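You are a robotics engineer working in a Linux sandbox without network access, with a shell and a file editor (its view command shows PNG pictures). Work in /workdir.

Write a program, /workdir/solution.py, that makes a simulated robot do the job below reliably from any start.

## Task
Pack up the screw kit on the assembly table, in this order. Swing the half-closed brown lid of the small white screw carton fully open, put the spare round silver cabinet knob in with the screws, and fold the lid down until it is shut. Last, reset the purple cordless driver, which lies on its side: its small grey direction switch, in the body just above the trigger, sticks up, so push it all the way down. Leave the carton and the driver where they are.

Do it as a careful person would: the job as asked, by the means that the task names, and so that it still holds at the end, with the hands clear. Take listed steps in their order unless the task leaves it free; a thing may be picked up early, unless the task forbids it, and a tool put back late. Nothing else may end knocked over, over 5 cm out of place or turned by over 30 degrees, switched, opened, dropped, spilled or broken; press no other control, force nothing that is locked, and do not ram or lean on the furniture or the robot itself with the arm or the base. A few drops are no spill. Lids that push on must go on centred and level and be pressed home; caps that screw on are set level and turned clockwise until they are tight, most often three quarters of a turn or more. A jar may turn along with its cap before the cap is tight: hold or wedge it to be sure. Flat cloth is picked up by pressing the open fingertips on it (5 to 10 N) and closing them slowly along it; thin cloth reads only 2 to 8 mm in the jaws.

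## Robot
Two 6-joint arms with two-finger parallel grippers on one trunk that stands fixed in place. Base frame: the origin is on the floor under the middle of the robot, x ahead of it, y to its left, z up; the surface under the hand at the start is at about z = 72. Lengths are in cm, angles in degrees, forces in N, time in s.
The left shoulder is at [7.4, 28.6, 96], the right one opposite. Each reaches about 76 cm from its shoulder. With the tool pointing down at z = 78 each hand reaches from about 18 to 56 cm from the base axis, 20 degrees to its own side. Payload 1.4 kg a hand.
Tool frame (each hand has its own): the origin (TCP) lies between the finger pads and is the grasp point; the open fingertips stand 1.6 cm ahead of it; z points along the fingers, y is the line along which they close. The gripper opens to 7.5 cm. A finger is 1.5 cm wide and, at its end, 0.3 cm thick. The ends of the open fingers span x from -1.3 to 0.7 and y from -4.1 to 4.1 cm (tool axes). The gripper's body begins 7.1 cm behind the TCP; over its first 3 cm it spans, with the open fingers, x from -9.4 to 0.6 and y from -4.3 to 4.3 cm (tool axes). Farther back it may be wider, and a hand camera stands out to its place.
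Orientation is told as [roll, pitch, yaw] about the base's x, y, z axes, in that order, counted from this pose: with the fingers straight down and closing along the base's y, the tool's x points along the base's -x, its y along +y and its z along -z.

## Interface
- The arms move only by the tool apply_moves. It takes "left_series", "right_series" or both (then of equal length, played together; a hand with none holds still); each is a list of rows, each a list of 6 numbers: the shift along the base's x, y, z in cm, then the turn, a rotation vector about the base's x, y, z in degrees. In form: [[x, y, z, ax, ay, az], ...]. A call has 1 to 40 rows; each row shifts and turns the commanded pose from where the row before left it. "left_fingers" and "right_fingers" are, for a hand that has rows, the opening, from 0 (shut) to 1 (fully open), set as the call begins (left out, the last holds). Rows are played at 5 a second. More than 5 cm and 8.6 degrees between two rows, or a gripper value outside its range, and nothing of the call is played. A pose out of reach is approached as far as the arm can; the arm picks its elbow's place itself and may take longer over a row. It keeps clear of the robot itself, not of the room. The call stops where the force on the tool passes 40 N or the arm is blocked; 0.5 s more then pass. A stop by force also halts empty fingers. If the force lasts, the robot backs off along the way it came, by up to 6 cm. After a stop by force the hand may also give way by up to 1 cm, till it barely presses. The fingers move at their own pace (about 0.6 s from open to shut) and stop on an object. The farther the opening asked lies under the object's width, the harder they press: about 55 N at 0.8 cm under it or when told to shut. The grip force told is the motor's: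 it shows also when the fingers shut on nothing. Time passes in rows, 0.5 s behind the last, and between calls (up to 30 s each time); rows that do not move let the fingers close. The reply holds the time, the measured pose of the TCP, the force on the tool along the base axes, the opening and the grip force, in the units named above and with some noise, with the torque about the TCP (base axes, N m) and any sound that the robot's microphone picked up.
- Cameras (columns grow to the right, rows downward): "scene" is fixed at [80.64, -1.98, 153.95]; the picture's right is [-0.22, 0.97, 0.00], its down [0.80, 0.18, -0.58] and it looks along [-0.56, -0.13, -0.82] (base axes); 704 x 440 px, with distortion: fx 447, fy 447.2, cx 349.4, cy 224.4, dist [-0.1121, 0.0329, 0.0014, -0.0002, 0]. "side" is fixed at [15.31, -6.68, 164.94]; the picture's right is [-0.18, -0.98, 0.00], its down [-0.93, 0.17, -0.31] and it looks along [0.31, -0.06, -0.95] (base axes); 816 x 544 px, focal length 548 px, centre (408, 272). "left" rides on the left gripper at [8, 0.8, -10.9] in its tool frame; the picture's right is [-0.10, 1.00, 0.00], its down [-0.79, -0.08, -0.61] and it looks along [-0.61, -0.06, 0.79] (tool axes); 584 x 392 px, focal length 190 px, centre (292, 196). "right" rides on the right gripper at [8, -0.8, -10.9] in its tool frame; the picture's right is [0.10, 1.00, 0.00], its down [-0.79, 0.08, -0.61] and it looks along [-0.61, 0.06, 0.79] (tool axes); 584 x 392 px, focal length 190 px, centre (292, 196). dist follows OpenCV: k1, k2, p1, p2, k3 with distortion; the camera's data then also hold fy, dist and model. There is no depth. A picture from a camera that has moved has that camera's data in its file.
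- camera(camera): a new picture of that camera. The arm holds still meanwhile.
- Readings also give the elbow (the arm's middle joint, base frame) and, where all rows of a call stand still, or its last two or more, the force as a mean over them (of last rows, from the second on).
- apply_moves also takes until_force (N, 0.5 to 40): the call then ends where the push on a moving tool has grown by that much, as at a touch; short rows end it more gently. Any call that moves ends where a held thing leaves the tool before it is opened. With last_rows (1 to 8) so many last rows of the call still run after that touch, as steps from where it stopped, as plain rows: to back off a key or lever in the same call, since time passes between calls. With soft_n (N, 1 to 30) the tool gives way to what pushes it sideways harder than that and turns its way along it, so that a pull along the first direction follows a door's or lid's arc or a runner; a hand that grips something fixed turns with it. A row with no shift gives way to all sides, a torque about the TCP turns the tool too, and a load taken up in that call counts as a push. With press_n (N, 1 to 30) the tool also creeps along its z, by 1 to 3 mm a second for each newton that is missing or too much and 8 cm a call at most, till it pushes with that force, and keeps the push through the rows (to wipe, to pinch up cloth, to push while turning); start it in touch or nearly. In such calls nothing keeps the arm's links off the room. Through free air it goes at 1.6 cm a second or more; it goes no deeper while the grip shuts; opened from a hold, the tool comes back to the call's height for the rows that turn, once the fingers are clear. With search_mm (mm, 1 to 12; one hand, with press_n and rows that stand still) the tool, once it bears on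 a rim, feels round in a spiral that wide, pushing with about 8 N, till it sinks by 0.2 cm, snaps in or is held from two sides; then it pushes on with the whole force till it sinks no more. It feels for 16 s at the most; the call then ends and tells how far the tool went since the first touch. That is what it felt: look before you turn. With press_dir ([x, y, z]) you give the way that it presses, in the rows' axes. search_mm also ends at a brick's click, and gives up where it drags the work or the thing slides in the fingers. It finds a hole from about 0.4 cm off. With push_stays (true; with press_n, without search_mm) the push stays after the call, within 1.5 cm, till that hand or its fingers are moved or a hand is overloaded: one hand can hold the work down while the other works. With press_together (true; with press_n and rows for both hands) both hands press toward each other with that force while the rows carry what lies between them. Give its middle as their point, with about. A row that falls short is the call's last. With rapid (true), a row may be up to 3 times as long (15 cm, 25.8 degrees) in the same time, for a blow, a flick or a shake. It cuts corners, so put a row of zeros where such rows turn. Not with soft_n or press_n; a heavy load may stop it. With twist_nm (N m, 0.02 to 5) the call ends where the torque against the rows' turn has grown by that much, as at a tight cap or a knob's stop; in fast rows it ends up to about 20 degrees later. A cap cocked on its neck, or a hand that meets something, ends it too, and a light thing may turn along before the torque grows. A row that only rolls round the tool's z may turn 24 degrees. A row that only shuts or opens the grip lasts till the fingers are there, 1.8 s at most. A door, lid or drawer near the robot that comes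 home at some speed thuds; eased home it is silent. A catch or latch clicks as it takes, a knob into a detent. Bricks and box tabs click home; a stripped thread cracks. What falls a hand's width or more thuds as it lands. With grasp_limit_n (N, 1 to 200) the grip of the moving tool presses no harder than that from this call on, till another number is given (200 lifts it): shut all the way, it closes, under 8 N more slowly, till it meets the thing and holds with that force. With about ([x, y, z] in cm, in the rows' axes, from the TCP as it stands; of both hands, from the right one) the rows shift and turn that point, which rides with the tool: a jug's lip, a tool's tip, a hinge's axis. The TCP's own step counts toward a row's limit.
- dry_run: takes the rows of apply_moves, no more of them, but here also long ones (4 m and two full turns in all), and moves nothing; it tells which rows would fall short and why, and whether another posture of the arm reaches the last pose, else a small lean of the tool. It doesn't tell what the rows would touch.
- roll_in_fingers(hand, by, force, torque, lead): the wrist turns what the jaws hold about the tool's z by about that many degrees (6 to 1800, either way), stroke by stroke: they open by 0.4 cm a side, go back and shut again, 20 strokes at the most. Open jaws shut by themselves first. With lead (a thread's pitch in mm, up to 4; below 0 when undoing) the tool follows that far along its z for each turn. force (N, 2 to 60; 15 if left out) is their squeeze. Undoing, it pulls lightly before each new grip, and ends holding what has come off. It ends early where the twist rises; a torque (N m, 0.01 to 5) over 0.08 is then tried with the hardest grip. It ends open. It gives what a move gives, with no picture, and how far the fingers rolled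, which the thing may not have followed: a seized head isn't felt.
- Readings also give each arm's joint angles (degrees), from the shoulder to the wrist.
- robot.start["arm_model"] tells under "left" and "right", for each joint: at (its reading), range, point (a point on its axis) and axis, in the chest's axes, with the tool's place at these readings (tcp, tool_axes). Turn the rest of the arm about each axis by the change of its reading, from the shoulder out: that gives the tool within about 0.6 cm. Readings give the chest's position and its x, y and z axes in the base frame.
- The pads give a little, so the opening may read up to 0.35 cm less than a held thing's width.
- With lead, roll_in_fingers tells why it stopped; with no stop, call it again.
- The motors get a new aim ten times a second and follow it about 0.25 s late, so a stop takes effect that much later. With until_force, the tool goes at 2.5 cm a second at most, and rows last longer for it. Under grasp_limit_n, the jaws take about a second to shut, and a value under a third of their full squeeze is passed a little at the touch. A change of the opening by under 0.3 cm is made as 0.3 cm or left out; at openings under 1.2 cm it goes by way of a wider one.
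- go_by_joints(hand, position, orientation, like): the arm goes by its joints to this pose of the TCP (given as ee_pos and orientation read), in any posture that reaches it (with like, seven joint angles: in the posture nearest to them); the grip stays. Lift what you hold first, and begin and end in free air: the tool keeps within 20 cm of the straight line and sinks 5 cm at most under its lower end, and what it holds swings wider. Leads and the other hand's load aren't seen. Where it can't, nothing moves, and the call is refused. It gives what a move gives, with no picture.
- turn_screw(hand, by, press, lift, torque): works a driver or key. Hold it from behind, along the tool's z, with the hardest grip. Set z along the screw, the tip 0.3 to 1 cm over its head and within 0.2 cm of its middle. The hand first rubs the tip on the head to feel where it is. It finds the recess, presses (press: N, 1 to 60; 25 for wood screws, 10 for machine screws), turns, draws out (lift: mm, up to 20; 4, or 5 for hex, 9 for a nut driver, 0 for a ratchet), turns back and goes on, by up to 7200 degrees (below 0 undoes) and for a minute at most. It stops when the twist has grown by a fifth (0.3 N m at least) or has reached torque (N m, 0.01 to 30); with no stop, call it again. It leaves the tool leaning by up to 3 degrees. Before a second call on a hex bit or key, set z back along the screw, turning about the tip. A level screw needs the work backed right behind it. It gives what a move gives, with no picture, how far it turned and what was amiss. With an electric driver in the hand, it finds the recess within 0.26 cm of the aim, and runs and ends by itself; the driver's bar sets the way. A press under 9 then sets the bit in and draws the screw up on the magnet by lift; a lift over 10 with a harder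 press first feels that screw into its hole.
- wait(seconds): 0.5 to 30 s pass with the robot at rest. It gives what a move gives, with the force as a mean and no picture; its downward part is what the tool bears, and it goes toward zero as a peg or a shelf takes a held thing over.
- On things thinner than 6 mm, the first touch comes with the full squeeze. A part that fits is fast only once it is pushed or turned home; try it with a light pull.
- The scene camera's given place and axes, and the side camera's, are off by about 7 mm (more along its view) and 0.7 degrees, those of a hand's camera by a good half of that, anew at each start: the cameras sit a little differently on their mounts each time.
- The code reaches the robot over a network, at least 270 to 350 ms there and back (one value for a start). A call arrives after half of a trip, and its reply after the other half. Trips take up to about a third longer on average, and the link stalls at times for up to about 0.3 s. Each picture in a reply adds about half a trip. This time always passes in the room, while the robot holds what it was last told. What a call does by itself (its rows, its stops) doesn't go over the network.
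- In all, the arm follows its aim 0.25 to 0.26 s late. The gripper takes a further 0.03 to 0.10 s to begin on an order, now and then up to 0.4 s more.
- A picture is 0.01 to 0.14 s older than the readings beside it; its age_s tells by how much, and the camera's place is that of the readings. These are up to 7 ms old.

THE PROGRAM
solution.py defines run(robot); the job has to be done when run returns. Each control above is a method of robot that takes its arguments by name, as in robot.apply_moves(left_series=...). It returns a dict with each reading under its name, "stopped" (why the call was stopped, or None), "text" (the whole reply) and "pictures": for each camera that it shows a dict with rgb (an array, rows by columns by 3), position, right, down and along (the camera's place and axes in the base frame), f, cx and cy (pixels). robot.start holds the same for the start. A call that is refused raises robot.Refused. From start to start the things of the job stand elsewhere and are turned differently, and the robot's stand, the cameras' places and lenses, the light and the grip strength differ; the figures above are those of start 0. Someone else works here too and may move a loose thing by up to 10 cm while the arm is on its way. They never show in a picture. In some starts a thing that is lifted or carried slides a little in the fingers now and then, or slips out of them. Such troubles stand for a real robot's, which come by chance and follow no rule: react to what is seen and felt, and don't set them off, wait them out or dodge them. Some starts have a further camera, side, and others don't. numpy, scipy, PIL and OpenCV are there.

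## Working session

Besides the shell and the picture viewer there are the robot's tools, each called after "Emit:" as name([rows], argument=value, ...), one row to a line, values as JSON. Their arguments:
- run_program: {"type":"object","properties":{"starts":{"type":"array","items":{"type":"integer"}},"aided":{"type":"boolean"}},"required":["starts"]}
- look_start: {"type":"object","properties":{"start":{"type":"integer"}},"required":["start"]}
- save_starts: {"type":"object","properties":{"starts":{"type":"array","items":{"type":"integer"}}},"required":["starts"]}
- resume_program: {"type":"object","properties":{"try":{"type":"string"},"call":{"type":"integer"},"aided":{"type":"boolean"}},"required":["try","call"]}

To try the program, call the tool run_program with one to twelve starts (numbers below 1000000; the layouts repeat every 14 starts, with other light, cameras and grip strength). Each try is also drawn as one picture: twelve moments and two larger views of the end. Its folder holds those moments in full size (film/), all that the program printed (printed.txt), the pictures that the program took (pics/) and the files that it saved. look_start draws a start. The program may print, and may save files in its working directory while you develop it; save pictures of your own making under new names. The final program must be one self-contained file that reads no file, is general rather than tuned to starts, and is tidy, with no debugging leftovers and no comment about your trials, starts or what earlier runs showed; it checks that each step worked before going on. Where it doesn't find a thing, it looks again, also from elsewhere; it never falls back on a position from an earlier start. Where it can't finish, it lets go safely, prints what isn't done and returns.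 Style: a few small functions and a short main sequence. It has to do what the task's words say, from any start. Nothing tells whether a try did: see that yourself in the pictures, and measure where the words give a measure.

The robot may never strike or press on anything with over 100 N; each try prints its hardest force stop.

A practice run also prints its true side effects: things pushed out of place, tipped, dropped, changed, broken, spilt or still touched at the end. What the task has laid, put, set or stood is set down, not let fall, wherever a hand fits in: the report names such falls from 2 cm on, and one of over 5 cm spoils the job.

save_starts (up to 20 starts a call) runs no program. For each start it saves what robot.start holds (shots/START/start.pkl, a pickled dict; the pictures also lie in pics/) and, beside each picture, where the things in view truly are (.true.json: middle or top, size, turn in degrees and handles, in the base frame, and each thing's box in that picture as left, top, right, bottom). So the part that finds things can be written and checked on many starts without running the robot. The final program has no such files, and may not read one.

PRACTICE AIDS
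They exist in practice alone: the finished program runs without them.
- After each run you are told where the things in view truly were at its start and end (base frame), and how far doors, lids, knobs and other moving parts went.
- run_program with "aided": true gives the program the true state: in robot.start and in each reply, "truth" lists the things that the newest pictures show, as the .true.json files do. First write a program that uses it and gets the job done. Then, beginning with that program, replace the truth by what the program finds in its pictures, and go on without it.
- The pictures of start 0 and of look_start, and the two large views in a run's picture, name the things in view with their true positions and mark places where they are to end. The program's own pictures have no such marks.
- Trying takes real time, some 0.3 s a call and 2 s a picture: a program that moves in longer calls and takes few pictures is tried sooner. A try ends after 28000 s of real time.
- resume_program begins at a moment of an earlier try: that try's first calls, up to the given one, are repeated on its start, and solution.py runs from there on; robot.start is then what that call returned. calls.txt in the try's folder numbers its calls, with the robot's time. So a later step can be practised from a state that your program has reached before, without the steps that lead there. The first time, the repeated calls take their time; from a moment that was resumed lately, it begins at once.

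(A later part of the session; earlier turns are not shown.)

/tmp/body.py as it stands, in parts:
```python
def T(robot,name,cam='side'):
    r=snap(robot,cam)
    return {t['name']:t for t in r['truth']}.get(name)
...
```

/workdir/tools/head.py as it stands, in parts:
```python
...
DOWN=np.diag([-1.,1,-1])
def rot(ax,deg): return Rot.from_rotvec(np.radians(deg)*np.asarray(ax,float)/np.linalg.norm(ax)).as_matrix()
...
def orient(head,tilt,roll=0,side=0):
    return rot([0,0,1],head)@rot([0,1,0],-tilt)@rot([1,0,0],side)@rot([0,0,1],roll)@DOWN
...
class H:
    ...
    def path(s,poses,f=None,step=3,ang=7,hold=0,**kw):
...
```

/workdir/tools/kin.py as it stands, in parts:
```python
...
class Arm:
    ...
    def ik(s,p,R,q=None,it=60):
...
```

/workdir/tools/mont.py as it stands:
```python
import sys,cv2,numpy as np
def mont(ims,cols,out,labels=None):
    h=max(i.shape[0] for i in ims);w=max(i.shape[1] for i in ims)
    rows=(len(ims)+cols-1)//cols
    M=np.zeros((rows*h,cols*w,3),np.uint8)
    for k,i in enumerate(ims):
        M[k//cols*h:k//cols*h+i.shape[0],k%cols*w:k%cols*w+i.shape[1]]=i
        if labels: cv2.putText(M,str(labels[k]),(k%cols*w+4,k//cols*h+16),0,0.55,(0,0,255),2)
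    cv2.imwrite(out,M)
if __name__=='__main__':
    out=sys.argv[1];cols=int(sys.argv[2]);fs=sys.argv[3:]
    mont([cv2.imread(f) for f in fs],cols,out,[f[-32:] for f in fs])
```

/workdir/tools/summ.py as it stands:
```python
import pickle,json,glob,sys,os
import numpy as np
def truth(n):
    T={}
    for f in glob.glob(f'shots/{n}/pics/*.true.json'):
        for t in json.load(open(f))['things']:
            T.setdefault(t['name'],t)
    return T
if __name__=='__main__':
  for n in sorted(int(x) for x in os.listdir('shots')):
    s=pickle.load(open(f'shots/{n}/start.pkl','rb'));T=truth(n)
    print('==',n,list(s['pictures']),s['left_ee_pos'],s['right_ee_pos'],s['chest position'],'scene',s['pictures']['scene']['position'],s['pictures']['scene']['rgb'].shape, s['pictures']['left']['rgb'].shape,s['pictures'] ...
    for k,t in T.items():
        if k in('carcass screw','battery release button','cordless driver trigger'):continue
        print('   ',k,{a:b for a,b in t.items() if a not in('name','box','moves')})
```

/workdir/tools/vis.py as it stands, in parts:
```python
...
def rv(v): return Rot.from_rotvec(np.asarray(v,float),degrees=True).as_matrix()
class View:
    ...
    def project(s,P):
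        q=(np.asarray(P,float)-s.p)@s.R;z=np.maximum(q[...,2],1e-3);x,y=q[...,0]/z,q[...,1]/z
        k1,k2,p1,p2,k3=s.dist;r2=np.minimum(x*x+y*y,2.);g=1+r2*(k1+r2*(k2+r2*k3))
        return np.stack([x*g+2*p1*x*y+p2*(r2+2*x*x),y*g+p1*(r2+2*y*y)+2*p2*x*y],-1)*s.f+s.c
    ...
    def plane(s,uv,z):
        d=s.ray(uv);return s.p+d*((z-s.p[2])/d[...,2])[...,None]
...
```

Emit:
run_program(starts=[0], aided=true)

```text
start 0: the program ran to its end; ended at 148 s after 127 calls; force stops 0; side effects: none; picture: runs/005_start0/film.png
truly, at the start (base frame, cm): carton lid middle [37.1, -11.3, 83.1], turned to 39.8 degrees (shut 0.0, open 170.0); cabinet knob middle [54.2, -2.0, 73.3], turned 173.0 degrees; open screw carton middle [37.0, -10.5, 75.7], turned -84.0 degrees; cordless driver direction switch middle [62.2, -16.0, 75.5], slid to 0.8 (shut 0.0, open 0.8); carcass screw middle [32.7, -11.9, 72.8], turned -77.0 degrees; carcass screw middle [37.3, -11.8, 72.8], turned -86.0 degrees; carcass screw middle [34.8, -9.8, 72.8], turned -78.0 degrees; carcass screw middle [39.0, -9.4, 72.8], turned -82.0 degrees; carcass screw middle [41.1, -8.7, 72.8], turned -78.0 degrees; battery pack middle [59.0, -29.8, 75.7], turned -18.0 degrees; cordless driver middle [63.4, -19.2, 75.2], turned -18.0 degrees; cordless driver trigger middle [64.4, -18.4, 75.1], slid to -0.0 (shut 0.0, open 0.8); battery release button middle [64.5, -31.8, 75.7], turned to -0.0 degrees (shut 0.0, open 10.0)
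truly, at the end (base frame, cm): carton lid middle [37.1, -11.3, 83.1], turned to 39.8 degrees (shut 0.0, open 170.0); cabinet knob middle [54.2, -2.0, 73.3], turned 173.0 degrees; open screw carton middle [37.0, -10.5, 75.7], turned -84.0 degrees; cordless driver direction switch middle [62.2, -16.0, 75.5], slid to 0.8 (shut 0.0, open 0.8); battery pack middle [59.0, -29.8, 75.7], turned -18.0 degrees; battery release button middle [64.5, -31.8, 75.7], turned to -0.0 degrees (shut 0.0, open 10.0); cordless driver trigger middle [64.4, -18.4, 75.1], slid to -0.0 (shut 0.0, open 0.8); cordless driver middle [63.4, -19.2, 75.2], turned -18.0 degrees; cordless driver chuck middle [74.5, -16.5, 74.9], turned to -0.0 degrees (shut 0.0, open 360.0); carcass screw middle [41.1, -8.7, 72.8], turned -78.0 degrees; carcass screw middle [37.3, -11.8, 72.8], turned -86.0 degrees; carcass screw middle [39.0, -9.4, 72.8], turned -82.0 degrees; carcass screw middle [34.8, -9.8, 72.8], turned -78.0 degrees; carcass screw middle [32.7, -11.9, 72.8], turned -77.0 degrees
truly, parts that move: carton lid turns from 0 (shut) to 170 (open) degrees: 39.8 at the start, 39.8 to 39.8 on the way, 39.8 at the end; cordless driver direction switch slides from 0 (shut) to 8 (open) mm: 8 at the start, 8 to 8 on the way, 8 at the end; cordless driver trigger slides from 0 (shut) to 8 (open) mm: -0 at the start, -0 to -0 on the way, -0 at the end; battery release button turns from 0 (shut) to 10 (open) degrees: -0 at the start, -0 to -0 on the way, -0 at the end; cordless driver chuck turns from 0 (shut) to 360 (open) degrees: -0 at the start, -0 to -0 on the way, -0 at the end
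] t 100.6
  >> 2 lid 39.8 [37.0, -10.5, 75.7] -84.0 0 knob [54.2, -2.0, 73.3] sw 0.8
right cmd [36.57 -7.97 80.86] err [ -3.69 -13.07   3.52] [-0.4  3.3 -3.9] F [1.0, -0.1, 1.2] gap 0.0 stop None [] t 102.6
  >> -2 lid 39.8 [37.0, -10.5, 75.7] -84.0 0 knob [54.2, -2.0, 73.3] sw 0.8
right cmd [36.57 -8.   80.44] err [ -3.63 -13.07   3.54] [-0.4  3.3 -4. ] F [0.1, -0.9, 1.8] gap 0.0 stop None [] t 104.6
  >> -5 lid 39.8 [37.0, -10.5, 75.7] -84.0 0 knob [54.2, -2.0, 73.3] sw 0.8
right cmd [36.57 -7.97 95.14] err [ -3.77 -13.08   2.71] [-0.6  4.4 -4. ] F [0.5, 0.0, -2.9] gap 0.0 stop None [] t 107.4
  >> free lid 39.8 [37.0, -10.5, 75.7] -84.0 0 knob [54.2, -2.0, 73.3] sw 0.8
  >> wait lid 39.8 [37.0, -10.5, 75.7] -84.0 0 knob [54.2, -2.0, 73.3] sw 0.8
right cmd [ 61.71 -16.05  83.1 ] err [ -3.66 -12.67   4.28] [ 4.1  0.6 -3.2] F [4.5, -0.8, 1.4] gap 0.0 stop None [] t 124.2
right cmd [ 61.71 -16.05  80.6 ] err [ -3.68 -12.62   4.14] [ 4.1  0.6 -3.2] F [-0.3, -0.2, 0.9] gap 0.0 stop None [] t 126.9
  >> 1.5 lid 39.8 [37.0, -10.5, 75.7] -84.0 0 knob [54.2, -2.0, 73.3] sw 0.8
right cmd [ 61.71 -16.05  79.6 ] err [ -3.66 -12.64   3.9 ] [ 4.1  0.8 -3.3] F [0.5, 0.4, 1.5] gap 0.0 stop None [] t 129.9
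  >> 0.5 lid 39.8 [37.0, -10.5, 75.7] -84.0 0 knob [54.2, -2.0, 73.3] sw 0.8
right cmd [ 61.71 -16.05  79.1 ] err [ -3.55 -12.69   4.13] [ 4.2  0.6 -3.3] F [-0.8, 1.1, 1.9] gap 0.0 stop None [] t 132.8
  >> 0 lid 39.8 [37.0, -10.5, 75.7] -84.0 0 knob [54.2, -2.0, 73.3] sw 0.8
right cmd [ 61.71 -16.05  78.6 ] err [ -3.55 -12.67   4.02] [ 4.2  0.6 -3.3] F [-0.3, 0.1, 1.8] gap 0.0 stop None [] t 135.7
  >> -0.5 lid 39.8 [37.0, -10.5, 75.7] -84.0 0 knob [54.2, -2.0, 73.3] sw 0.8
right cmd [ 61.71 -16.05  78.1 ] err [ -3.53 -12.7    4.1 ] [ 4.2  0.6 -3.3] F [-0.7, -0.4, 1.2] gap 0.0 stop None [] t 138.6
  >> -1 lid 39.8 [37.0, -10.5, 75.7] -84.0 0 knob [54.2, -2.0, 73.3] sw 0.8
right cmd [ 61.71 -16.05  77.6 ] err [ -3.62 -12.67   3.99] [ 4.1  0.7 -3.3] F [0.3, -0.3, 1.0] gap 0.0 stop None [] t 141.4
  >> -1.5 lid 39.8 [37.0, -10.5, 75.7] -84.0 0 knob [54.2, -2.0, 73.3] sw 0.8
right cmd [ 61.71 -16.05  77.1 ] err [ -3.61 -12.71   4.05] [ 4.2  0.6 -3.4] F [-0.7, -0.6, 1.9] gap 0.0 stop None [] t 144.3
  >> -2 lid 39.8 [37.0, -10.5, 75.7] -84.0 0 knob [54.2, -2.0, 73.3] sw 0.8
right cmd [ 61.71 -16.05  83.1 ] err [ -3.89 -12.66   2.6 ] [ 4.3  2.  -3.5] F [0.7, 0.0, -2.5] gap 0.0 stop None [] t 146.9
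  >> end lid 39.8 [37.0, -10.5, 75.7] -84.0 0 knob [54.2, -2.0, 73.3] sw 0.8
```

```bash
cd /workdir; cut -c1-200 runs/005_start0/printed.txt | sed 's/stop None \[\] //; s/right cmd//'
```

```text
left cmd [ 22.  42. 102.] err [-0.26 -0.22 -0.08] [-0.   0.7 -0.1] F [-2.7, -3.3, -3.6] gap 7.51 t 3.3
[ 0.13068583 -0.40959348 -0.90285901] [-0.10452846  0.9945219   0.        ]
 [36.04 -2.91 83.04] err [-1.55 -6.24 13.88] [ 9.   2.1 -2.1] F [-3.9, -4.3, -1.1] gap 0.0 t 5.4
  >> start lid 39.8 [37.0, -10.5, 75.7] -84.0 0 knob [54.2, -2.0, 73.3] sw 0.8
 [36.7  -9.22 86.7 ] err [-1.63 -5.3  12.46] [ 9.   2.3 -2.3] F [1.7, 2.2, 0.5] gap 0.0 t 8.9
  >> 45 lid 39.8 [37.0, -10.5, 75.7] -84.0 0 knob [54.2, -2.0, 73.3] sw 0.8
 [ 37.36 -15.49  88.52] err [-1.7  -5.28 12.68] [ 9.   2.3 -2.4] F [5.2, 2.2, 0.9] gap 0.0 t 12.7
  >> 95 lid 39.8 [37.0, -10.5, 75.7] -84.0 0 knob [54.2, -2.0, 73.3] sw 0.8
 [ 37.93 -20.95  85.35] err [-1.65 -5.25 12.68] [ 9.   2.3 -2.4] F [3.2, 0.9, 1.8] gap 0.0 t 16.5
  >> 145 lid 39.8 [37.0, -10.5, 75.7] -84.0 0 knob [54.2, -2.0, 73.3] sw 0.8
 [ 38.05 -22.05  82.99] err [-1.66 -5.44 12.76] [ 8.9  2.3 -2.4] F [3.8, 1.2, 1.3] gap 0.0 t 19.1
  >> 165 lid 39.8 [37.0, -10.5, 75.7] -84.0 0 knob [54.2, -2.0, 73.3] sw 0.8
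 [ 38.06 -22.14  82.6 ] err [-1.64 -5.42 12.84] [ 9.   2.2 -2.4] F [2.6, 2.5, 1.9] gap 0.0 t 21.0
  >> 171 lid 39.8 [37.0, -10.5, 75.7] -84.0 0 knob [54.2, -2.0, 73.3] sw 0.8
 [ 37.6  -17.83  97.04] err [-1.6  -7.75  6.06] [ 9.1  1.7 -2. ] F [3.3, 0.6, 0.9] gap 0.0 t 23.6
  >> free lid 39.8 [37.0, -10.5, 75.7] -84.0 0 knob [54.2, -2.0, 73.3] sw 0.8
  >> wait lid 39.8 [37.0, -10.5, 75.7] -84.0 0 knob [54.2, -2.0, 73.3] sw 0.8
 [54.2 -2.  79.3] err [ -7.18 -13.31  23.03] [-1.8  6.3 -9.6] F [0.3, 0.2, 2.0] gap 6.0 t 38.4
 [54.2 -2.  74.3] err [ -7.13 -13.28  21.73] [-2.2  7.7 -9.3] F [11.5, 3.6, 2.3] gap 6.0 t 40.8
 [54.2 -2.  74.3] err [ -7.25 -13.19  21.91] [-2.1  7.5 -8.9] F [-1.2, -0.2, -1.2] gap 0.0 t 46.9
 [54.2 -2.  87.3] err [ -7.14 -13.09  15.07] [-1.4  6.1 -8.8] F [-1.6, -0.9, 0.9] gap 0.0 t 48.8
  >> lift lid 39.8 [37.0, -10.5, 75.7] -84.0 0 knob [54.2, -2.0, 73.3] sw 0.8
 [ 34.99 -10.74  87.6 ] err [ -3.66 -11.41  14.09] [-0.5  3.1 -4.5] F [5.0, 3.1, 3.0] gap 0.0 t 52.4
 [ 34.99 -10.74  75.8 ] err [ -4.06 -11.53  14.7 ] [-0.4  2.7 -4.7] F [-1.6, 0.3, 1.1] gap 0.0 t 56.1
  >> in lid 39.8 [37.0, -10.5, 75.7] -84.0 0 knob [54.2, -2.0, 73.3] sw 0.8
 [ 34.99 -10.74  75.8 ] err [ -4.06 -11.61  14.68] [-0.5  2.8 -4.8] F [-0.4, -0.3, 1.0] gap 4.09 t 59.2
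 [ 34.99 -10.74  93.6 ] err [ -4.25 -11.53   8.06] [-0.7  3.6 -4.7] F [3.4, 0.3, -0.2] gap 4.09 t 61.9
  >> placed lid 39.8 [37.0, -10.5, 75.7] -84.0 0 knob [54.2, -2.0, 73.3] sw 0.8
[ 0.1047604  -0.1629295  -0.98106026]
 [ 37.95 -24.47  87.46] err [ -4.01 -11.61   8.37] [ 0.4  2.4 -5. ] F [4.7, -1.2, 2.7] gap 2.58 t 65.7
 [ 38.37 -25.13  83.53] err [ -4.18 -11.3    8.56] [ 0.2  1.5 -5.3] F [-3.0, 1.0, 1.0] gap 2.58 t 68.1
 [ 38.37 -25.13  83.53] err [ -4.17 -11.43   8.45] [ 0.   1.8 -5.5] F [-1.2, 0.7, 0.6] gap 0.0 t 71.8
  >> pinched lid 39.8 [37.0, -10.5, 75.7] -84.0 0 knob [54.2, -2.0, 73.3] sw 0.8
 [ 37.79 -19.55  89.21] err [ -4.33 -11.49   8.35] [ 1.1 -2.3 -5.3] F [-5.1, -5.1, -1.3] gap 0.0 t 75.9
  >> raised lid 39.8 [37.0, -10.5, 75.7] -84.0 0 knob [54.2, -2.0, 73.3] sw 0.8
 [ 37.79 -19.55  89.21] err [ -4.34 -11.46   8.34] [ 1.  -2.3 -5.3] F [-1.3, -0.9, -0.4] gap 2.2 t 78.9
 [ 37.1  -16.34  95.5 ] err [ -3.87 -13.18   3.43] [ 0.4 -2.7 -5.1] F [-1.5, -2.2, 0.0] gap 2.2 t 80.3
  >> released lid 39.8 [37.0, -10.5, 75.7] -84.0 0 knob [54.2, -2.0, 73.3] sw 0.8
 [ 38.55 -26.86  86.14] err [ -3.8  -12.94   3.65] [-0.9  3.6 -4.4] F [1.0, 0.2, 1.9] gap 0.0 t 84.9
  >> behind lid 39.8 [37.0, -10.5, 75.7] -84.0 0 knob [54.2, -2.0, 73.3] sw 0.8
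 [ 37.4  -15.92  89.14] err [ -3.75 -13.1    3.1 ] [-0.9  4.2 -3.9] F [3.3, -1.4, 0.3] gap 0.0 t 89.7
  >> 90 lid 39.8 [37.0, -10.5, 75.7] -84.0 0 knob [54.2, -2.0, 73.3] sw 0.8
 [36.68 -9.03 85.14] err [ -3.73 -12.97   3.63] [-0.5  3.3 -3.9] F [-0.2, -0.1, 1.9] gap 0.0 t 94.0
  >> 30 lid 39.8 [37.0, -10.5, 75.7] -84.0 0 knob [54.2, -2.0, 73.3] sw 0.8
 [36.58 -8.09 82.53] err [ -3.68 -12.97   3.63] [-0.4  3.3 -3.9] F [-0.2, -0.1, 1.0] gap 0.0 t 96.7
  >> 10 lid 39.8 [37.0, -10.5, 75.7] -84.0 0 knob [54.2, -2.0, 73.3] sw 0.8
 [36.57 -8.   81.84] err [ -3.69 -13.06   3.58] [-0.4  3.3 -3.9] F [-0.1, -0.9, 2.5] gap 0.0 t 98.7
  >> 5 lid 39.8 [37.0, -10.5, 75.7] -84.0 0 knob [54.2, -2.0, 73.3] sw 0.8
 [36.57 -7.97 81.42] err [ -3.65 -13.05   3.63] [-0.4  3.3 -3.9] F [-0.5, -2.2, 1.8] gap 0.0 t 100.6
  >> 2 lid 39.8 [37.0, -10.5, 75.7] -84.0 0 knob [54.2, -2.0, 73.3] sw 0.8
 [36.57 -7.97 80.86] err [ -3.69 -13.07   3.52] [-0.4  3.3 -3.9] F [1.0, -0.1, 1.2] gap 0.0 t 102.6
  >> -2 lid 39.8 [37.0, -10.5, 75.7] -84.0 0 knob [54.2, -2.0, 73.3] sw 0.8
 [36.57 -8.   80.44] err [ -3.63 -13.07   3.54] [-0.4  3.3 -4. ] F [0.1, -0.9, 1.8] gap 0.0 t 104.6
  >> -5 lid 39.8 [37.0, -10.5, 75.7] -84.0 0 knob [54.2, -2.0, 73.3] sw 0.8
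 [36.57 -7.97 95.14] err [ -3.77 -13.08   2.71] [-0.6  4.4 -4. ] F [0.5, 0.0, -2.9] gap 0.0 t 107.4
  >> free lid 39.8 [37.0, -10.5, 75.7] -84.0 0 knob [54.2, -2.0, 73.3] sw 0.8
  >> wait lid 39.8 [37.0, -10.5, 75.7] -84.0 0 knob [54.2, -2.0, 73.3] sw 0.8
 [ 61.71 -16.05  83.1 ] err [ -3.66 -12.67   4.28] [ 4.1  0.6 -3.2] F [4.5, -0.8, 1.4] gap 0.0 t 124.2
 [ 61.71 -16.05  80.6 ] err [ -3.68 -12.62   4.14] [ 4.1  0.6 -3.2] F [-0.3, -0.2, 0.9] gap 0.0 t 126.9
  >> 1.5 lid 39.8 [37.0, -10.5, 75.7] -84.0 0 knob [54.2, -2.0, 73.3] sw 0.8
 [ 61.71 -16.05  79.6 ] err [ -3.66 -12.64   3.9 ] [ 4.1  0.8 -3.3] F [0.5, 0.4, 1.5] gap 0.0 t 129.9
  >> 0.5 lid 39.8 [37.0, -10.5, 75.7] -84.0 0 knob [54.2, -2.0, 73.3] sw 0.8
 [ 61.71 -16.05  79.1 ] err [ -3.55 -12.69   4.13] [ 4.2  0.6 -3.3] F [-0.8, 1.1, 1.9] gap 0.0 t 132.8
  >> 0 lid 39.8 [37.0, -10.5, 75.7] -84.0 0 knob [54.2, -2.0, 73.3] sw 0.8
 [ 61.71 -16.05  78.6 ] err [ -3.55 -12.67   4.02] [ 4.2  0.6 -3.3] F [-0.3, 0.1, 1.8] gap 0.0 t 135.7
  >> -0.5 lid 39.8 [37.0, -10.5, 75.7] -84.0 0 knob [54.2, -2.0, 73.3] sw 0.8
 [ 61.71 -16.05  78.1 ] err [ -3.53 -12.7    4.1 ] [ 4.2  0.6 -3.3] F [-0.7, -0.4, 1.2] gap 0.0 t 138.6
  >> -1 lid 39.8 [37.0, -10.5, 75.7] -84.0 0 knob [54.2, -2.0, 73.3] sw 0.8
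 [ 61.71 -16.05  77.6 ] err [ -3.62 -12.67   3.99] [ 4.1  0.7 -3.3] F [0.3, -0.3, 1.0] gap 0.0 t 141.4
  >> -1.5 lid 39.8 [37.0, -10.5, 75.7] -84.0 0 knob [54.2, -2.0, 73.3] sw 0.8
 [ 61.71 -16.05  77.1 ] err [ -3.61 -12.71   4.05] [ 4.2  0.6 -3.4] F [-0.7, -0.6, 1.9] gap 0.0 t 144.3
  >> -2 lid 39.8 [37.0, -10.5, 75.7] -84.0 0 knob [54.2, -2.0, 73.3] sw 0.8
 [ 61.71 -16.05  83.1 ] err [ -3.89 -12.66   2.6 ] [ 4.3  2.  -3.5] F [0.7, 0.0, -2.5] gap 0.0 t 146.9
  >> end lid 39.8 [37.0, -10.5, 75.7] -84.0 0 knob [54.2, -2.0, 73.3] sw 0.8
```

```bash
cd /workdir; cat > /tmp/t.py <<'E'
import sys;sys.path.insert(0,'tools')
from kin import *
from head import orient
s=pickle.load(open('shots/0/start.pkl','rb'))
a=Arm(s,'right')
C=rot([0,0,1],96);X,Y,Z=C.T;O=np.array([37.5,-15.5,79.6])
Rm=rot(Y,25)@orient(6,5)
p0=np.array(s['right_ee_pos']);p1=O+13*X+14*Z-1.6*Rm[:,2]
w=Rot.from_matrix(Rm@DOWN.T).as_rotvec()
for t in np.linspace(0,1,8):
    q,e=a.ik(p0+t*(p1-p0),Rot.from_rotvec(w*t).as_matrix()@DOWN);print((p0+t*(p1-p0)).round(1),q.round(0),round(e,2))
E
python3 /tmp/t.py
```

```text
[ 31.6 -23.4 100.5] [12.  8. 90. 82. 90. 12.] 0.0
[ 32.3 -20.3  99.7] [19. 11. 88. 81. 94. 18.] 0.0
[ 32.9 -17.3  98.9] [26. 16. 85. 81. 97. 24.] 0.0
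[ 33.5 -14.2  98.2] [ 32.  21.  79.  83. 100.  29.] 0.0
[ 34.1 -11.1  97.4] [ 37.  28.  71.  86. 104.  33.] 0.02
[34.7 -8.1 96.6] [ 41.  37.  61.  88. 107.  37.] 1.16
[35.3 -5.  95.8] [ 45.  48.  43.  88. 109.  40.] 5.75
[35.9 -1.9 95. ] [ 48.  67.  16.  88. 112.  43.] 11.82
```

```bash
cd /workdir; cat > /tmp/t.py <<'E'
import sys;sys.path.insert(0,'tools')
from vis import *
from mont import mont
from summ import truth
def grid(v,o,a,b,ra,rb,s,step=2):
    A,B=np.meshgrid(np.arange(ra[0],ra[1],1/s),np.arange(rb[1],rb[0],-1/s))
    P=o+A[...,None]*a+B[...,None]*b
    im=cv2.remap(v.rgb,v.project(P).astype('f4'),None,cv2.INTER_CUBIC)[...,::-1].copy();ov=im.copy()
    for i in range(int(ra[0]),int(ra[1])+1):
        if i%step==0:x=int((i-ra[0])*s);cv2.line(ov,(x,0),(x,2999),(0,0,255) if i==0 else (255,200,0),1);cv2.putText(im,str(i),(x,12),0,.4,(0,0,0),1)
    for i in range(int(rb[0]),int(rb[1])+1):
        if i%step==0:y=int((rb[1]-i)*s);cv2.line(ov,(0,y),(2999,y),(0,0,255) if i==0 else (255,200,0),1);cv2.putText(im,str(i),(0,y),0,.4,(0,0,0),1)
    return cv2.addWeighted(im,.6,ov,.4,0)
if __name__=='__main__':
  ims=[]
  for n in (1,5):
    s=pickle.load(open(f'shots/{n}/start.pkl','rb'));T=truth(n);v=View(s['pictures']['side']);print(v.p)
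    o=np.array(T['cordless driver direction switch']['centre'])+[0,0,0];R=rv([0,0,-18])
    ims.append(grid(v,o,R[:,0],R[:,1],(-10,20),(-20,9),26))
  mont(ims,2,'view/a.png')
  # chest bar corners from scene views
  for n,uv in((9,[(190,125),(580,152),(557,100),(208,92),(191,148),(578,176)]),):
    v=View(pickle.load(open(f'shots/{n}/start.pkl','rb'))['pictures']['scene'])
    for z in(88,90,92):print(z,v.plane(np.array(uv,float),z)[:,:2].round(0).tolist())
E
cp /tmp/t.py tools/grid.py; python3 tools/grid.py
```

```text
[ 51.24  15.64 166.09]
[ 42.14  -2.71 165.13]
88 [[22.0, -40.0], [21.0, 41.0], [-1.0, 41.0], [8.0, -41.0], [31.0, -36.0], [29.0, 39.0]]
90 [[26.0, -38.0], [24.0, 40.0], [3.0, 39.0], [11.0, -39.0], [34.0, -34.0], [32.0, 38.0]]
92 [[29.0, -36.0], [27.0, 38.0], [7.0, 38.0], [15.0, -38.0], [36.0, -33.0], [35.0, 36.0]]
```

View /workdir/view/a.png

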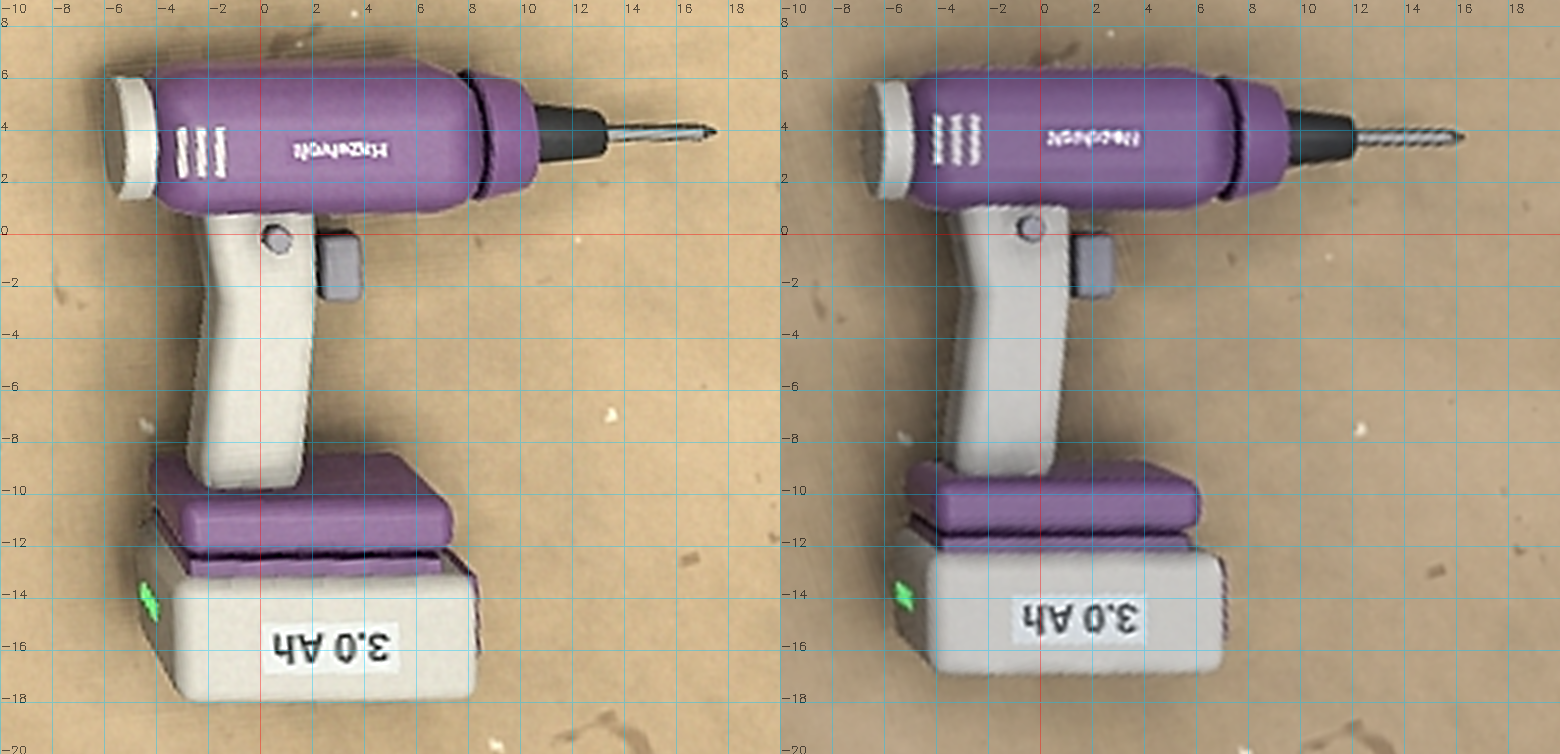

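```bash
cd /workdir; mkdir -p src; cat > src/a_geom.py <<'E'
"""Pack up the screw kit: open the carton, put the knob in, shut the lid, reset the driver's switch.

Lengths are in cm and angles in degrees. Things are modelled as convex parts, which serve both to
find them in the pictures and to keep the hands clear of them.
"""
import copy
from collections import namedtuple
from itertools import product

import cv2
import numpy as np
from scipy import ndimage
from scipy.optimize import least_squares
from scipy.spatial import ConvexHull
from scipy.spatial.transform import Rotation

TABLE = 72.0
X, Y, Z = np.eye(3)
DOWN = np.diag([-1.0, 1.0, -1.0])


class Trouble(Exception):
    """A step cannot go on as planned."""


def turn(vector):
    """Rotation matrices of rotation vectors."""
    vector = np.asarray(vector, float)
    matrices = Rotation.from_rotvec(vector.reshape(-1, 3), degrees=True).as_matrix()
    return matrices.reshape(vector.shape + (3,))


def about(axis, angle):
    return turn(np.asarray(angle, float)[..., None] * axis)


def polar(angle):
    """The sine and the cosine of an angle."""
    return np.sin(np.radians(angle)), np.cos(np.radians(angle))


def norm(vectors):
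    return np.linalg.norm(vectors, axis=-1)


def grid(*axes):
    return np.array(list(product(*axes)), float)


E
cat > src/b_model.py <<'E'
# ---------------------------------------------------------------- shapes

class Part:
    """A convex solid of one colour."""

    def __init__(self, name, colour, corners):
        self.name, self.colour, self.corners = name, colour, np.asarray(corners, float)
        self.planes = np.unique(ConvexHull(self.corners).equations.round(4), axis=0)

    def placed(self, rotation, shift):
        part = copy.copy(self)
        normals = self.planes[:, :3] @ rotation.T
        part.corners = self.corners @ rotation.T + shift
        part.planes = np.c_[normals, self.planes[:, 3] - normals @ shift]
        return part

    def distance(self, points):
        return (points @ self.planes[:, :3].T + self.planes[:, 3]).max(-1)


def lathe(axis, centre, *profile):
    """Corners of a round solid from its (place along the axis, radius) pairs."""
    across = np.roll(axis, 1)
    ring = about(axis, np.arange(0, 360, 18)) @ across
    return np.concatenate([np.add(centre, at * axis + radius * ring) for at, radius in profile])


HINGE = np.array([-5.0, 0.0, 7.6])
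LID_OPEN = 170.0
FLAP_RADIUS = 10.2
BOX = [Part("wall", "white", grid((4.85, 5), (-6, 6), (0, 7.5))),
       Part("wall", "white", grid((-5, -4.85), (-6, 6), (0, 7.5))),
       Part("wall", "white", grid((-5, 5), (5.85, 6), (0, 7.5))),
       Part("wall", "white", grid((-5, 5), (-6, -5.85), (0, 7.5))),
       Part("floor", "dark", grid((-4.85, 4.85), (-5.85, 5.85), (0, 0.2)))]
LID = [Part("lid", "brown", grid((0, 10.1), (-6, 6), (-0.05, 0.05))),
       Part("flap", "white", grid((10.1, 10.2), (-5.7, 5.7), (-2, 0)))]
KNOB = [Part("knob", "steel", lathe(Z, (0, 0, 0), (0, 1.3), (0.4, 1.6), (0.8, 1.5), (1.4, 0.6))),
        Part("knob", "steel", lathe(Z, (0, 0, 0), (1.4, 0.55), (2.4, 0.55))),
        Part("knob", "steel", lathe(Z, (0, 0, 0), (2.4, 0.9), (2.7, 0.9)))]
DRIVER = [Part("motor", "purple", lathe(X, (0, 3.65, 2.85), (-4.7, 2.3), (-3.5, 2.7), (5.5, 2.7), (9.8, 1.8))),
          Part("cap", "white", lathe(X, (0, 3.65, 2.85), (-6.1, 2.3), (-4.7, 2.3))),
          Part("chuck", "dark", lathe(X, (0, 3.65, 2.85), (9.8, 1.1), (12.5, 0.8))),
          Part("handle", "white", grid((-2.8, 1.2), (-9.3, 1.1), (1.5, 4.8))),
          Part("trigger", "steel", grid((1.5, 3.0), (-2.4, 0.1), (2.3, 4.0))),
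          Part("foot", "purple", grid((-4.2, 6.2), (-11.8, -9.3), (0.4, 6.7))),
          Part("battery", "white", grid((-4.2, 7.0), (-16.3, -11.8), (0.1, 7.3)))]
FURNITURE = [Part("table", None, grid((0, 150), (-150, 150), (0, TABLE))),
             Part("chest", None, grid((-10, 16), (-45, 45), (0, 88)))]


def stand(parts, pose):
    """The parts of a thing that stands on the table at pose = (x, y, yaw, ...)."""
    rotation, shift = about(Z, pose[2]), np.array([pose[0], pose[1], TABLE])
    return [part.placed(rotation, shift) for part in parts]


def carton_parts(pose):
    """The carton at pose = (x, y, yaw, lid angle); its x runs from the hinge to the front."""
    swing = about(Y, -pose[3])
    return stand(BOX + [part.placed(swing, HINGE) for part in LID], pose)


def on_thing(pose, points):
    """Base coordinates of points given in a thing's own frame."""
    return np.asarray(points, float) @ about(Z, pose[2]).T + [pose[0], pose[1], TABLE]


def on_arc(carton, radius, angle, along=0.0):
    """A point at some distance and angle from the carton's hinge."""
    sin, cos = polar(angle)
    return on_thing(carton, HINGE + [radius * cos, along, radius * sin])


E
cat > src/c_arm.py <<'E'
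# ---------------------------------------------------------------- arms

SHOULDER_OUT, SHOULDER_UP, UPPER_ARM, FOREARM, WRIST_LINK = 2.0, 96.0, 26.39, 25.23, 7.41
WRIST_TO_TIP = np.array([4.42, 0.0, 18.22])
TCP_TO_TIP = 1.6
OPENING = 7.5
# Azimuth, shoulder, elbow bend, wrist pitch, wrist yaw and roll.
JOINT_LOW = np.array([-110, -60, 12, -74, -80, -118])
JOINT_HIGH = np.array([110, 118, 150, 101.7, 80, 118])

# Balls (x, y, z, radius) that fill the hand, from the tip of the shut fingers, in tool axes.
FINGER = np.array([(0.4, 0.1, -0.2, 0.2), (-0.5, 0.1, -0.2, 0.2), (0.3, 0.25, -1.5, 0.35),
                   (-1.6, 0.25, -1.5, 0.35), (0.2, 0.45, -3, 0.5), (-1.4, 0.45, -3, 0.5),
                   (-3, 0.45, -3, 0.5), (0, 0.9, -4.8, 0.8), (-2.2, 0.9, -4.8, 0.8),
                   (-4.4, 0.9, -4.8, 0.8), (-0.3, 1.5, -6.5, 1.1), (-3.3, 1.5, -6.5, 1.1),
                   (-6, 1.5, -6.5, 1.1), (-8.8, 1.3, -7.4, 1.1), (-0.3, 2.3, -8.2, 1.1),
                   (-4.5, 2.3, -8.2, 1.1), (-8.8, 2.3, -8.2, 1.1)])
BODY = np.r_[grid((-8.2, -4.5, -0.8), (-3.6, 0, 3.6), [-10.2], [1.6]),
             grid((1, 3, 5), [0], [-13.8], [1]),
             [(8.6, 0, -13.7, 2.5), (-4.5, 0, -14.5, 3.3), (-4.5, 0, -20, 5), (-4.5, 0, -26, 5)]]


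def balls(gap):
    finger = FINGER + [0, gap / 2, 0, 0]
    return np.r_[finger, finger * [1, -1, 1, 1], BODY]


def clearance(tips, axes, gap, parts, behind=0.0):
    """The least room between the parts and the hand from some way behind its tip on, per pose."""
    hand = balls(gap)
    hand = hand[-hand[:, 2] >= behind]
    points = np.asarray(tips)[..., None, :] + hand[:, :3] @ np.swapaxes(axes, -1, -2)
    return np.min([(part.distance(points) - hand[:, 3]).min(-1) for part in parts], axis=0)


def wrist_axes(azimuth, tilt, yaw, roll):
    """Tool axes for a tool that leans outward by tilt, sideways by yaw, and is then rolled."""
    return about(Z, azimuth) @ about(Y, -tilt) @ about(X, yaw) @ about(Z, roll) @ DOWN


def steps(poses, shift, swing):
    """Cut the straight ways between (tip, axes) poses into short steps."""
    result = []
    for (tip0, axes0), (tip1, axes1) in zip(poses, poses[1:]):
        spin = Rotation.from_matrix(axes1 @ axes0.T).as_rotvec(degrees=True)
        count = int(max(norm(tip1 - tip0) / shift, norm(spin) / swing) + 0.999) or 1
        result += [(tip0 + (tip1 - tip0) * part, turn(spin * part) @ axes0)
                   for part in np.arange(1, count + 1) / count]
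    return result


class Arm:
    """One arm. Its poses are (tip, axes): the point between the fingertips, and the tool's axes."""

    def __init__(self, robot, name):
        self.robot, self.name, self.reading = robot, name, robot.start
        first_joint = robot.start["arm_model"][name]["point"][0]
        self.base = np.add(first_joint, robot.start["chest position"]) * [1, 1, 0]
        self.side = np.sign(self.base[1])
        self.aim = self.pose

    def read(self, what):
        return np.array(self.reading[f"{self.name}_{what}"], float)

    @property
    def pose(self):
        axes = Rotation.from_euler("xyz", self.read("orientation"), degrees=True).as_matrix() @ DOWN
        return self.read("ee_pos") + TCP_TO_TIP * axes[:, 2], axes

    @property
    def gap(self):
        return float(self.read("finger_gap"))

    def azimuth(self, point):
        return np.degrees(np.arctan2(point[..., 1] - self.base[1], point[..., 0] - self.base[0]))

    def joints(self, tips, axes):
        """Inverse kinematics; the elbow's bend comes out negative where a pose is too far."""
        wrist = tips - axes @ WRIST_TO_TIP
        azimuth = self.azimuth(wrist)
        local = about(Z, -azimuth) @ axes @ DOWN
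        tilt = np.degrees(np.arctan2(-local[..., 0, 2], local[..., 2, 2]))
        yaw = np.degrees(np.arcsin(np.clip(-local[..., 1, 2], -1, 1)))
        roll = np.degrees(np.arctan2(local[..., 1, 0], local[..., 1, 1]))
        sin, cos = polar(tilt)
        out = norm((wrist - self.base)[..., :2]) - SHOULDER_OUT - WRIST_LINK * sin
        up = wrist[..., 2] - SHOULDER_UP + WRIST_LINK * cos
        cosine = (out ** 2 + up ** 2 - UPPER_ARM ** 2 - FOREARM ** 2) / (2 * UPPER_ARM * FOREARM)
        bend = np.degrees(np.arccos(np.clip(cosine, -1, 1))) - 100 * np.maximum(cosine - 1, 0)
        sin, cos = polar(bend)
        shoulder = np.degrees(np.arctan2(out, up) - np.arctan2(FOREARM * sin, UPPER_ARM + FOREARM * cos))
        return np.stack([azimuth, shoulder, bend, 180 - tilt - shoulder - bend, yaw, roll], -1)

    def forward(self, joints):
        azimuth, shoulder, bend, pitch, yaw, roll = np.moveaxis(joints, -1, 0)
        sin, cos = polar(np.stack([shoulder, shoulder + bend, shoulder + bend + pitch], -1))
        links = [UPPER_ARM, FOREARM, WRIST_LINK]
        out, up = SHOULDER_OUT + sin @ links, SHOULDER_UP + cos @ links
        wrist = self.base + out[..., None] * (about(Z, azimuth) @ X) + up[..., None] * Z
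        axes = wrist_axes(azimuth, 180 - shoulder - bend - pitch, yaw, roll)
        return wrist + axes @ WRIST_TO_TIP, axes

    def slack(self, tips, axes):
        """How many degrees the joints keep from their ends at these poses."""
        joints = self.joints(tips, axes)
        return np.minimum(joints - JOINT_LOW, JOINT_HIGH - joints).min(-1)

    def attitudes(self, point):
        """A spread of tool axes with which this arm might work at a point."""
        tilt, yaw, roll = grid(range(-30, 71, 5), range(-60, 61, 10), range(-120, 121, 10)).T
        return wrist_axes(np.full_like(tilt, self.azimuth(point)), tilt, yaw, roll)

    def play(self, poses, gap=None, rest=0, **options):
        """Play one row for each pose, and some rows at rest. Tells whether the hand got there."""
        rows = []
        for (tip0, axes0), (tip1, axes1) in zip([self.aim] + poses, poses):
            shift = tip1 - tip0 - TCP_TO_TIP * (axes1 - axes0)[:, 2]
            rows.append([*shift, *Rotation.from_matrix(axes1 @ axes0.T).as_rotvec(degrees=True)])
        rows = np.array(rows + [[0] * 6] * rest, float).tolist()
        if gap is not None:
            options[f"{self.name}_fingers"] = float(np.clip(gap / OPENING, 0, 1))
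        for first in range(0, len(rows), 40):
            self.reading = self.robot.apply_moves(**{f"{self.name}_series": rows[first:first + 40]}, **options)
            self.aim = poses[min(first + 40, len(poses)) - 1] if poses else self.aim
            if self.reading["stopped"] or norm(self.pose[0] - self.aim[0]) > 2.5:
                self.aim = self.pose
                return False
        return True

    def move(self, poses, step=1.5, **options):
        """Go straight from pose to pose."""
        return self.play(steps([self.aim] + list(poses), step, min(4 * step, 7)), **options)

    def grip(self, gap, **options):
        self.play([], gap=gap, rest=5, **options)

    def route(self, goal, gap, parts):
        """Poses that lead to the goal by the joints, lifted over the parts as far as needed."""
        first, last = self.joints(*self.aim), self.joints(*goal)
        part = np.linspace(0, 1, 61)[:, None]
        best = None
        for lift, fold in product((0, 6, 12, 20, 30, 45), (0, 25)):
            raised = np.minimum(1, 5 * np.minimum(part, 1 - part))
            across = part if lift == 0 else np.clip((part - 0.1) / 0.8, 0, 1)
            tips, axes = self.forward(first + (last - first) * across + raised * [0, -lift - fold / 2, fold, 0, 0, 0])
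            room = clearance(tips, axes, gap, parts)
            wanted = np.minimum(3, np.minimum(room[0] + 0.3 * norm(tips - tips[0]), room[-1] + 0.3 * norm(tips - tips[-1])))
            score = min((room - wanted).min(), -0.2) - (lift + fold / 2) / 500
            if best is None or score > best[0]:
                best = score, list(zip(tips, axes))
        return best[1]

    def travel(self, goal, parts, gap=None, load=0.0):
        """Go through the air to the goal; load is how far a held thing stands out from the hand."""
        poses = self.route(goal, max(self.gap, gap or 0), parts)
        kept = [self.aim]
        for pose, after in zip(poses[1:], poses[2:]):
            if len(steps([kept[-1], after], 3, 7)) > 1:
                kept.append(pose)
        if not self.play(steps(kept + [goal], 3, 7), gap=gap):
            raise Trouble(f"the {self.name} hand was held up on its way")

    def park(self, parts):
        joints = np.array([self.side * 45, -5, 95, 75, 0, 0.0])
        self.travel(self.forward(joints), parts)


E
cat > src/t_dbg.py <<'E'
import pickle
LOG=[]
def snap(robot,*cams,tag='',arm=None):
    for c in cams:
        r=dict(robot.camera(camera=c));r['tag']=tag
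        if arm:r['pose']=arm.pose;r['gap']=arm.gap
        LOG.append(r)
    return r
def state(robot,tag,arm=None):
    r=snap(robot,'side',tag=tag);d={t['name']:t for t in r['truth']}
    c=d.get('open screw carton',{});k=d.get('cabinet knob',{})
    e='' if arm is None else f"err {(arm.pose[0]-arm.aim[0]).round(2)} F {arm.read('ft_force')} gap {arm.gap} {arm.reading['stopped'] or ''}"
    print('>',tag,'lid',d.get('carton lid',{}).get('now'),c.get('centre'),c.get('yaw'),c.get('tilt'),'knob',k.get('centre'),k.get('tilt'),'sw',d.get('cordless driver direction switch',{}).get('now'),e)
def dump(robot):
    pickle.dump([dict(robot.start)]+LOG,open('log.pkl','wb'))
E
cat > /tmp/body.py <<'E'
def run(robot):
    L,R=Arm(robot,'left'),Arm(robot,'right')
    d={t['name']:t for t in robot.start['truth']}
    c=d['open screw carton'];C=np.array([*c['centre'][:2],c['yaw']+180,39.8])
    D=[62.2,-16,-18];K=[*d['cabinet knob']['centre'][:2],0]
    parts=lambda a:FURNITURE+carton_parts([*C[:3],a])+stand(DRIVER,D)
    L.park(parts(40))
    cy=about(Z,C[2])@Y
    base=wrist_axes(C[2]-90,15,0,0)
    A=about(cy,20)@base
    R.travel((on_arc(C,12.5,14),A),parts(40),gap=0);state(robot,'start',R);snap(robot,'right',arm=R)
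    R.move([(on_arc(C,r,a),A) for r,a in((9.5,14),(8.5,25),(8,45))],1);state(robot,45,R)
    for a0,a1 in((50,95),(100,145),(150,165),(170,170),(174,174)):
        R.move([(on_arc(C,7.5,a),A) for a in range(a0,a1+1,5)],1);state(robot,a1,R)
    R.move([(on_arc(C,9,130),A)]);state(robot,'free',R)
    robot.wait(seconds=10);state(robot,'wait')
    k=on_thing(K,[0,0,1.4]);Ak=wrist_axes(30,22,0,0)
    R.travel((k+6*Z,Ak),parts(170),gap=5.5);snap(robot,'right',arm=R)
    R.move([(k,Ak)],1);snap(robot,'right',arm=R)
    R.grip(0,grasp_limit_n=20);state(robot,'grip',R);snap(robot,'right',arm=R)
    R.move([(k+10*Z,Ak)]);state(robot,'lift',R);snap(robot,'right',arm=R)
    Ap=wrist_axes(C[2]-90,5,0,0);g=on_thing(C,[0,1.5,2.7])
    R.travel((g+9*Z,Ap),parts(170));snap(robot,'right',arm=R)
    R.move([(g,Ap)],1);state(robot,'in',R);snap(robot,'right',arm=R)
    R.grip(4);snap(robot,'right',arm=R)
    R.move([(g+9*Z,Ap)]);state(robot,'placed',R);snap(robot,'right',arm=R)
    flap=lambda a:(on_arc(C,10.2,a-3),about(cy,180-a)@wrist_axes(C[2]-90,10,0,0))
    p,Af=flap(170);print(Af[:,2])
    R.travel((p-5*Af[:,2],Af),parts(170),gap=2.6);snap(robot,'right',arm=R)
    R.move([(p,Af)],1);snap(robot,'right',arm=R)
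    R.grip(0,grasp_limit_n=5);state(robot,'pinched',R);snap(robot,'right',arm=R)
    R.move([flap(a) for a in range(165,124,-5)]);state(robot,'raised',R);snap(robot,'right',arm=R)
    R.grip(2.4);p,Af=flap(125);R.move([(p-4*Af[:,2],Af)],1);state(robot,'released',R)
    A=about(cy,-15)@base
    R.travel((on_arc(C,12,150),A),parts(125),gap=0);state(robot,'behind',R);snap(robot,'right',arm=R)
    for a0,a1 in((140,90),(85,30),(25,10),(5,5),(1,1),(-3,-3),(-7,-7)):
        R.move([(on_arc(C,8,a),A) for a in range(a0,a1-1,-5)],1);state(robot,a1,R)
    R.move([(on_arc(C,8,0)+7*Z,A)]);state(robot,'free',R);snap(robot,'right',arm=R)
    robot.wait(seconds=10);state(robot,'wait')
    s=np.array([62.22,-15.92,77.6]);As=wrist_axes(14,22,0,-90)
    R.travel((s+4*Z,As),parts(0));snap(robot,'right',arm=R)
    for dz in (1.5,.5,0,-.5,-1,-1.5,-2):
        R.move([(s+dz*Z,As)],.5,rest=2);snap(robot,'right',arm=R);state(robot,dz,R)
    R.move([(s+4*Z,As)]);snap(robot,'right',arm=R);state(robot,'end',R)
    dump(robot)
E
cat src/a_geom.py src/b_model.py src/c_arm.py src/t_dbg.py /tmp/body.py > solution.py
cat > /tmp/t.py <<'E'
import sys;sys.path.insert(0,'.')
from solution import *
class Rb: pass
r=Rb();r.start=pickle.load(open('shots/0/start.pkl','rb'))
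for n in('left','right'):
    a=Arm(r,n);q=a.joints(*a.pose);print(q.round(1),r.start[n+'_joint angles'],a.forward(q)[0]-a.pose[0])
for p,A in(([62,-16,77],wrist_axes(14,22,0,-90)),([54.2,-2,73.4],wrist_axes(30,22,0,0)),([54.2,-2,83.4],wrist_axes(30,22,0,0)),([36,-3,82],about(about(Z,96)@Y,20)@wrist_axes(6,15,0,0))):print(a.joints(np.array(p),A).round(0),a.slack(np.array(p),A))
E
python3 /tmp/t.py
```

```text
[-45.1  19.5  62.   98.4   0.4  44.9] [45.1, 19.4, 0.0, 75.8, 84.6, 90.3, 44.9] [-7.10542736e-15  2.66453526e-15  1.42108547e-14]
[ 12.1   8.   76.6  95.4   0.4 -12. ] [12.1, 7.9, 0.0, 90.4, 81.7, 89.6, 12.0] [3.55271368e-15 0.00000000e+00 0.00000000e+00]
[  9.  59.  51.  48.   2. -85.] 32.5773920274129
[30. 67. 41. 50. -0. -0.] 29.171881255425745
[30. 61. 30. 68. -0. -0.] 17.5204854049502
[ 49.  44.  64.  74. -25. -41.] 27.574945045701824
```

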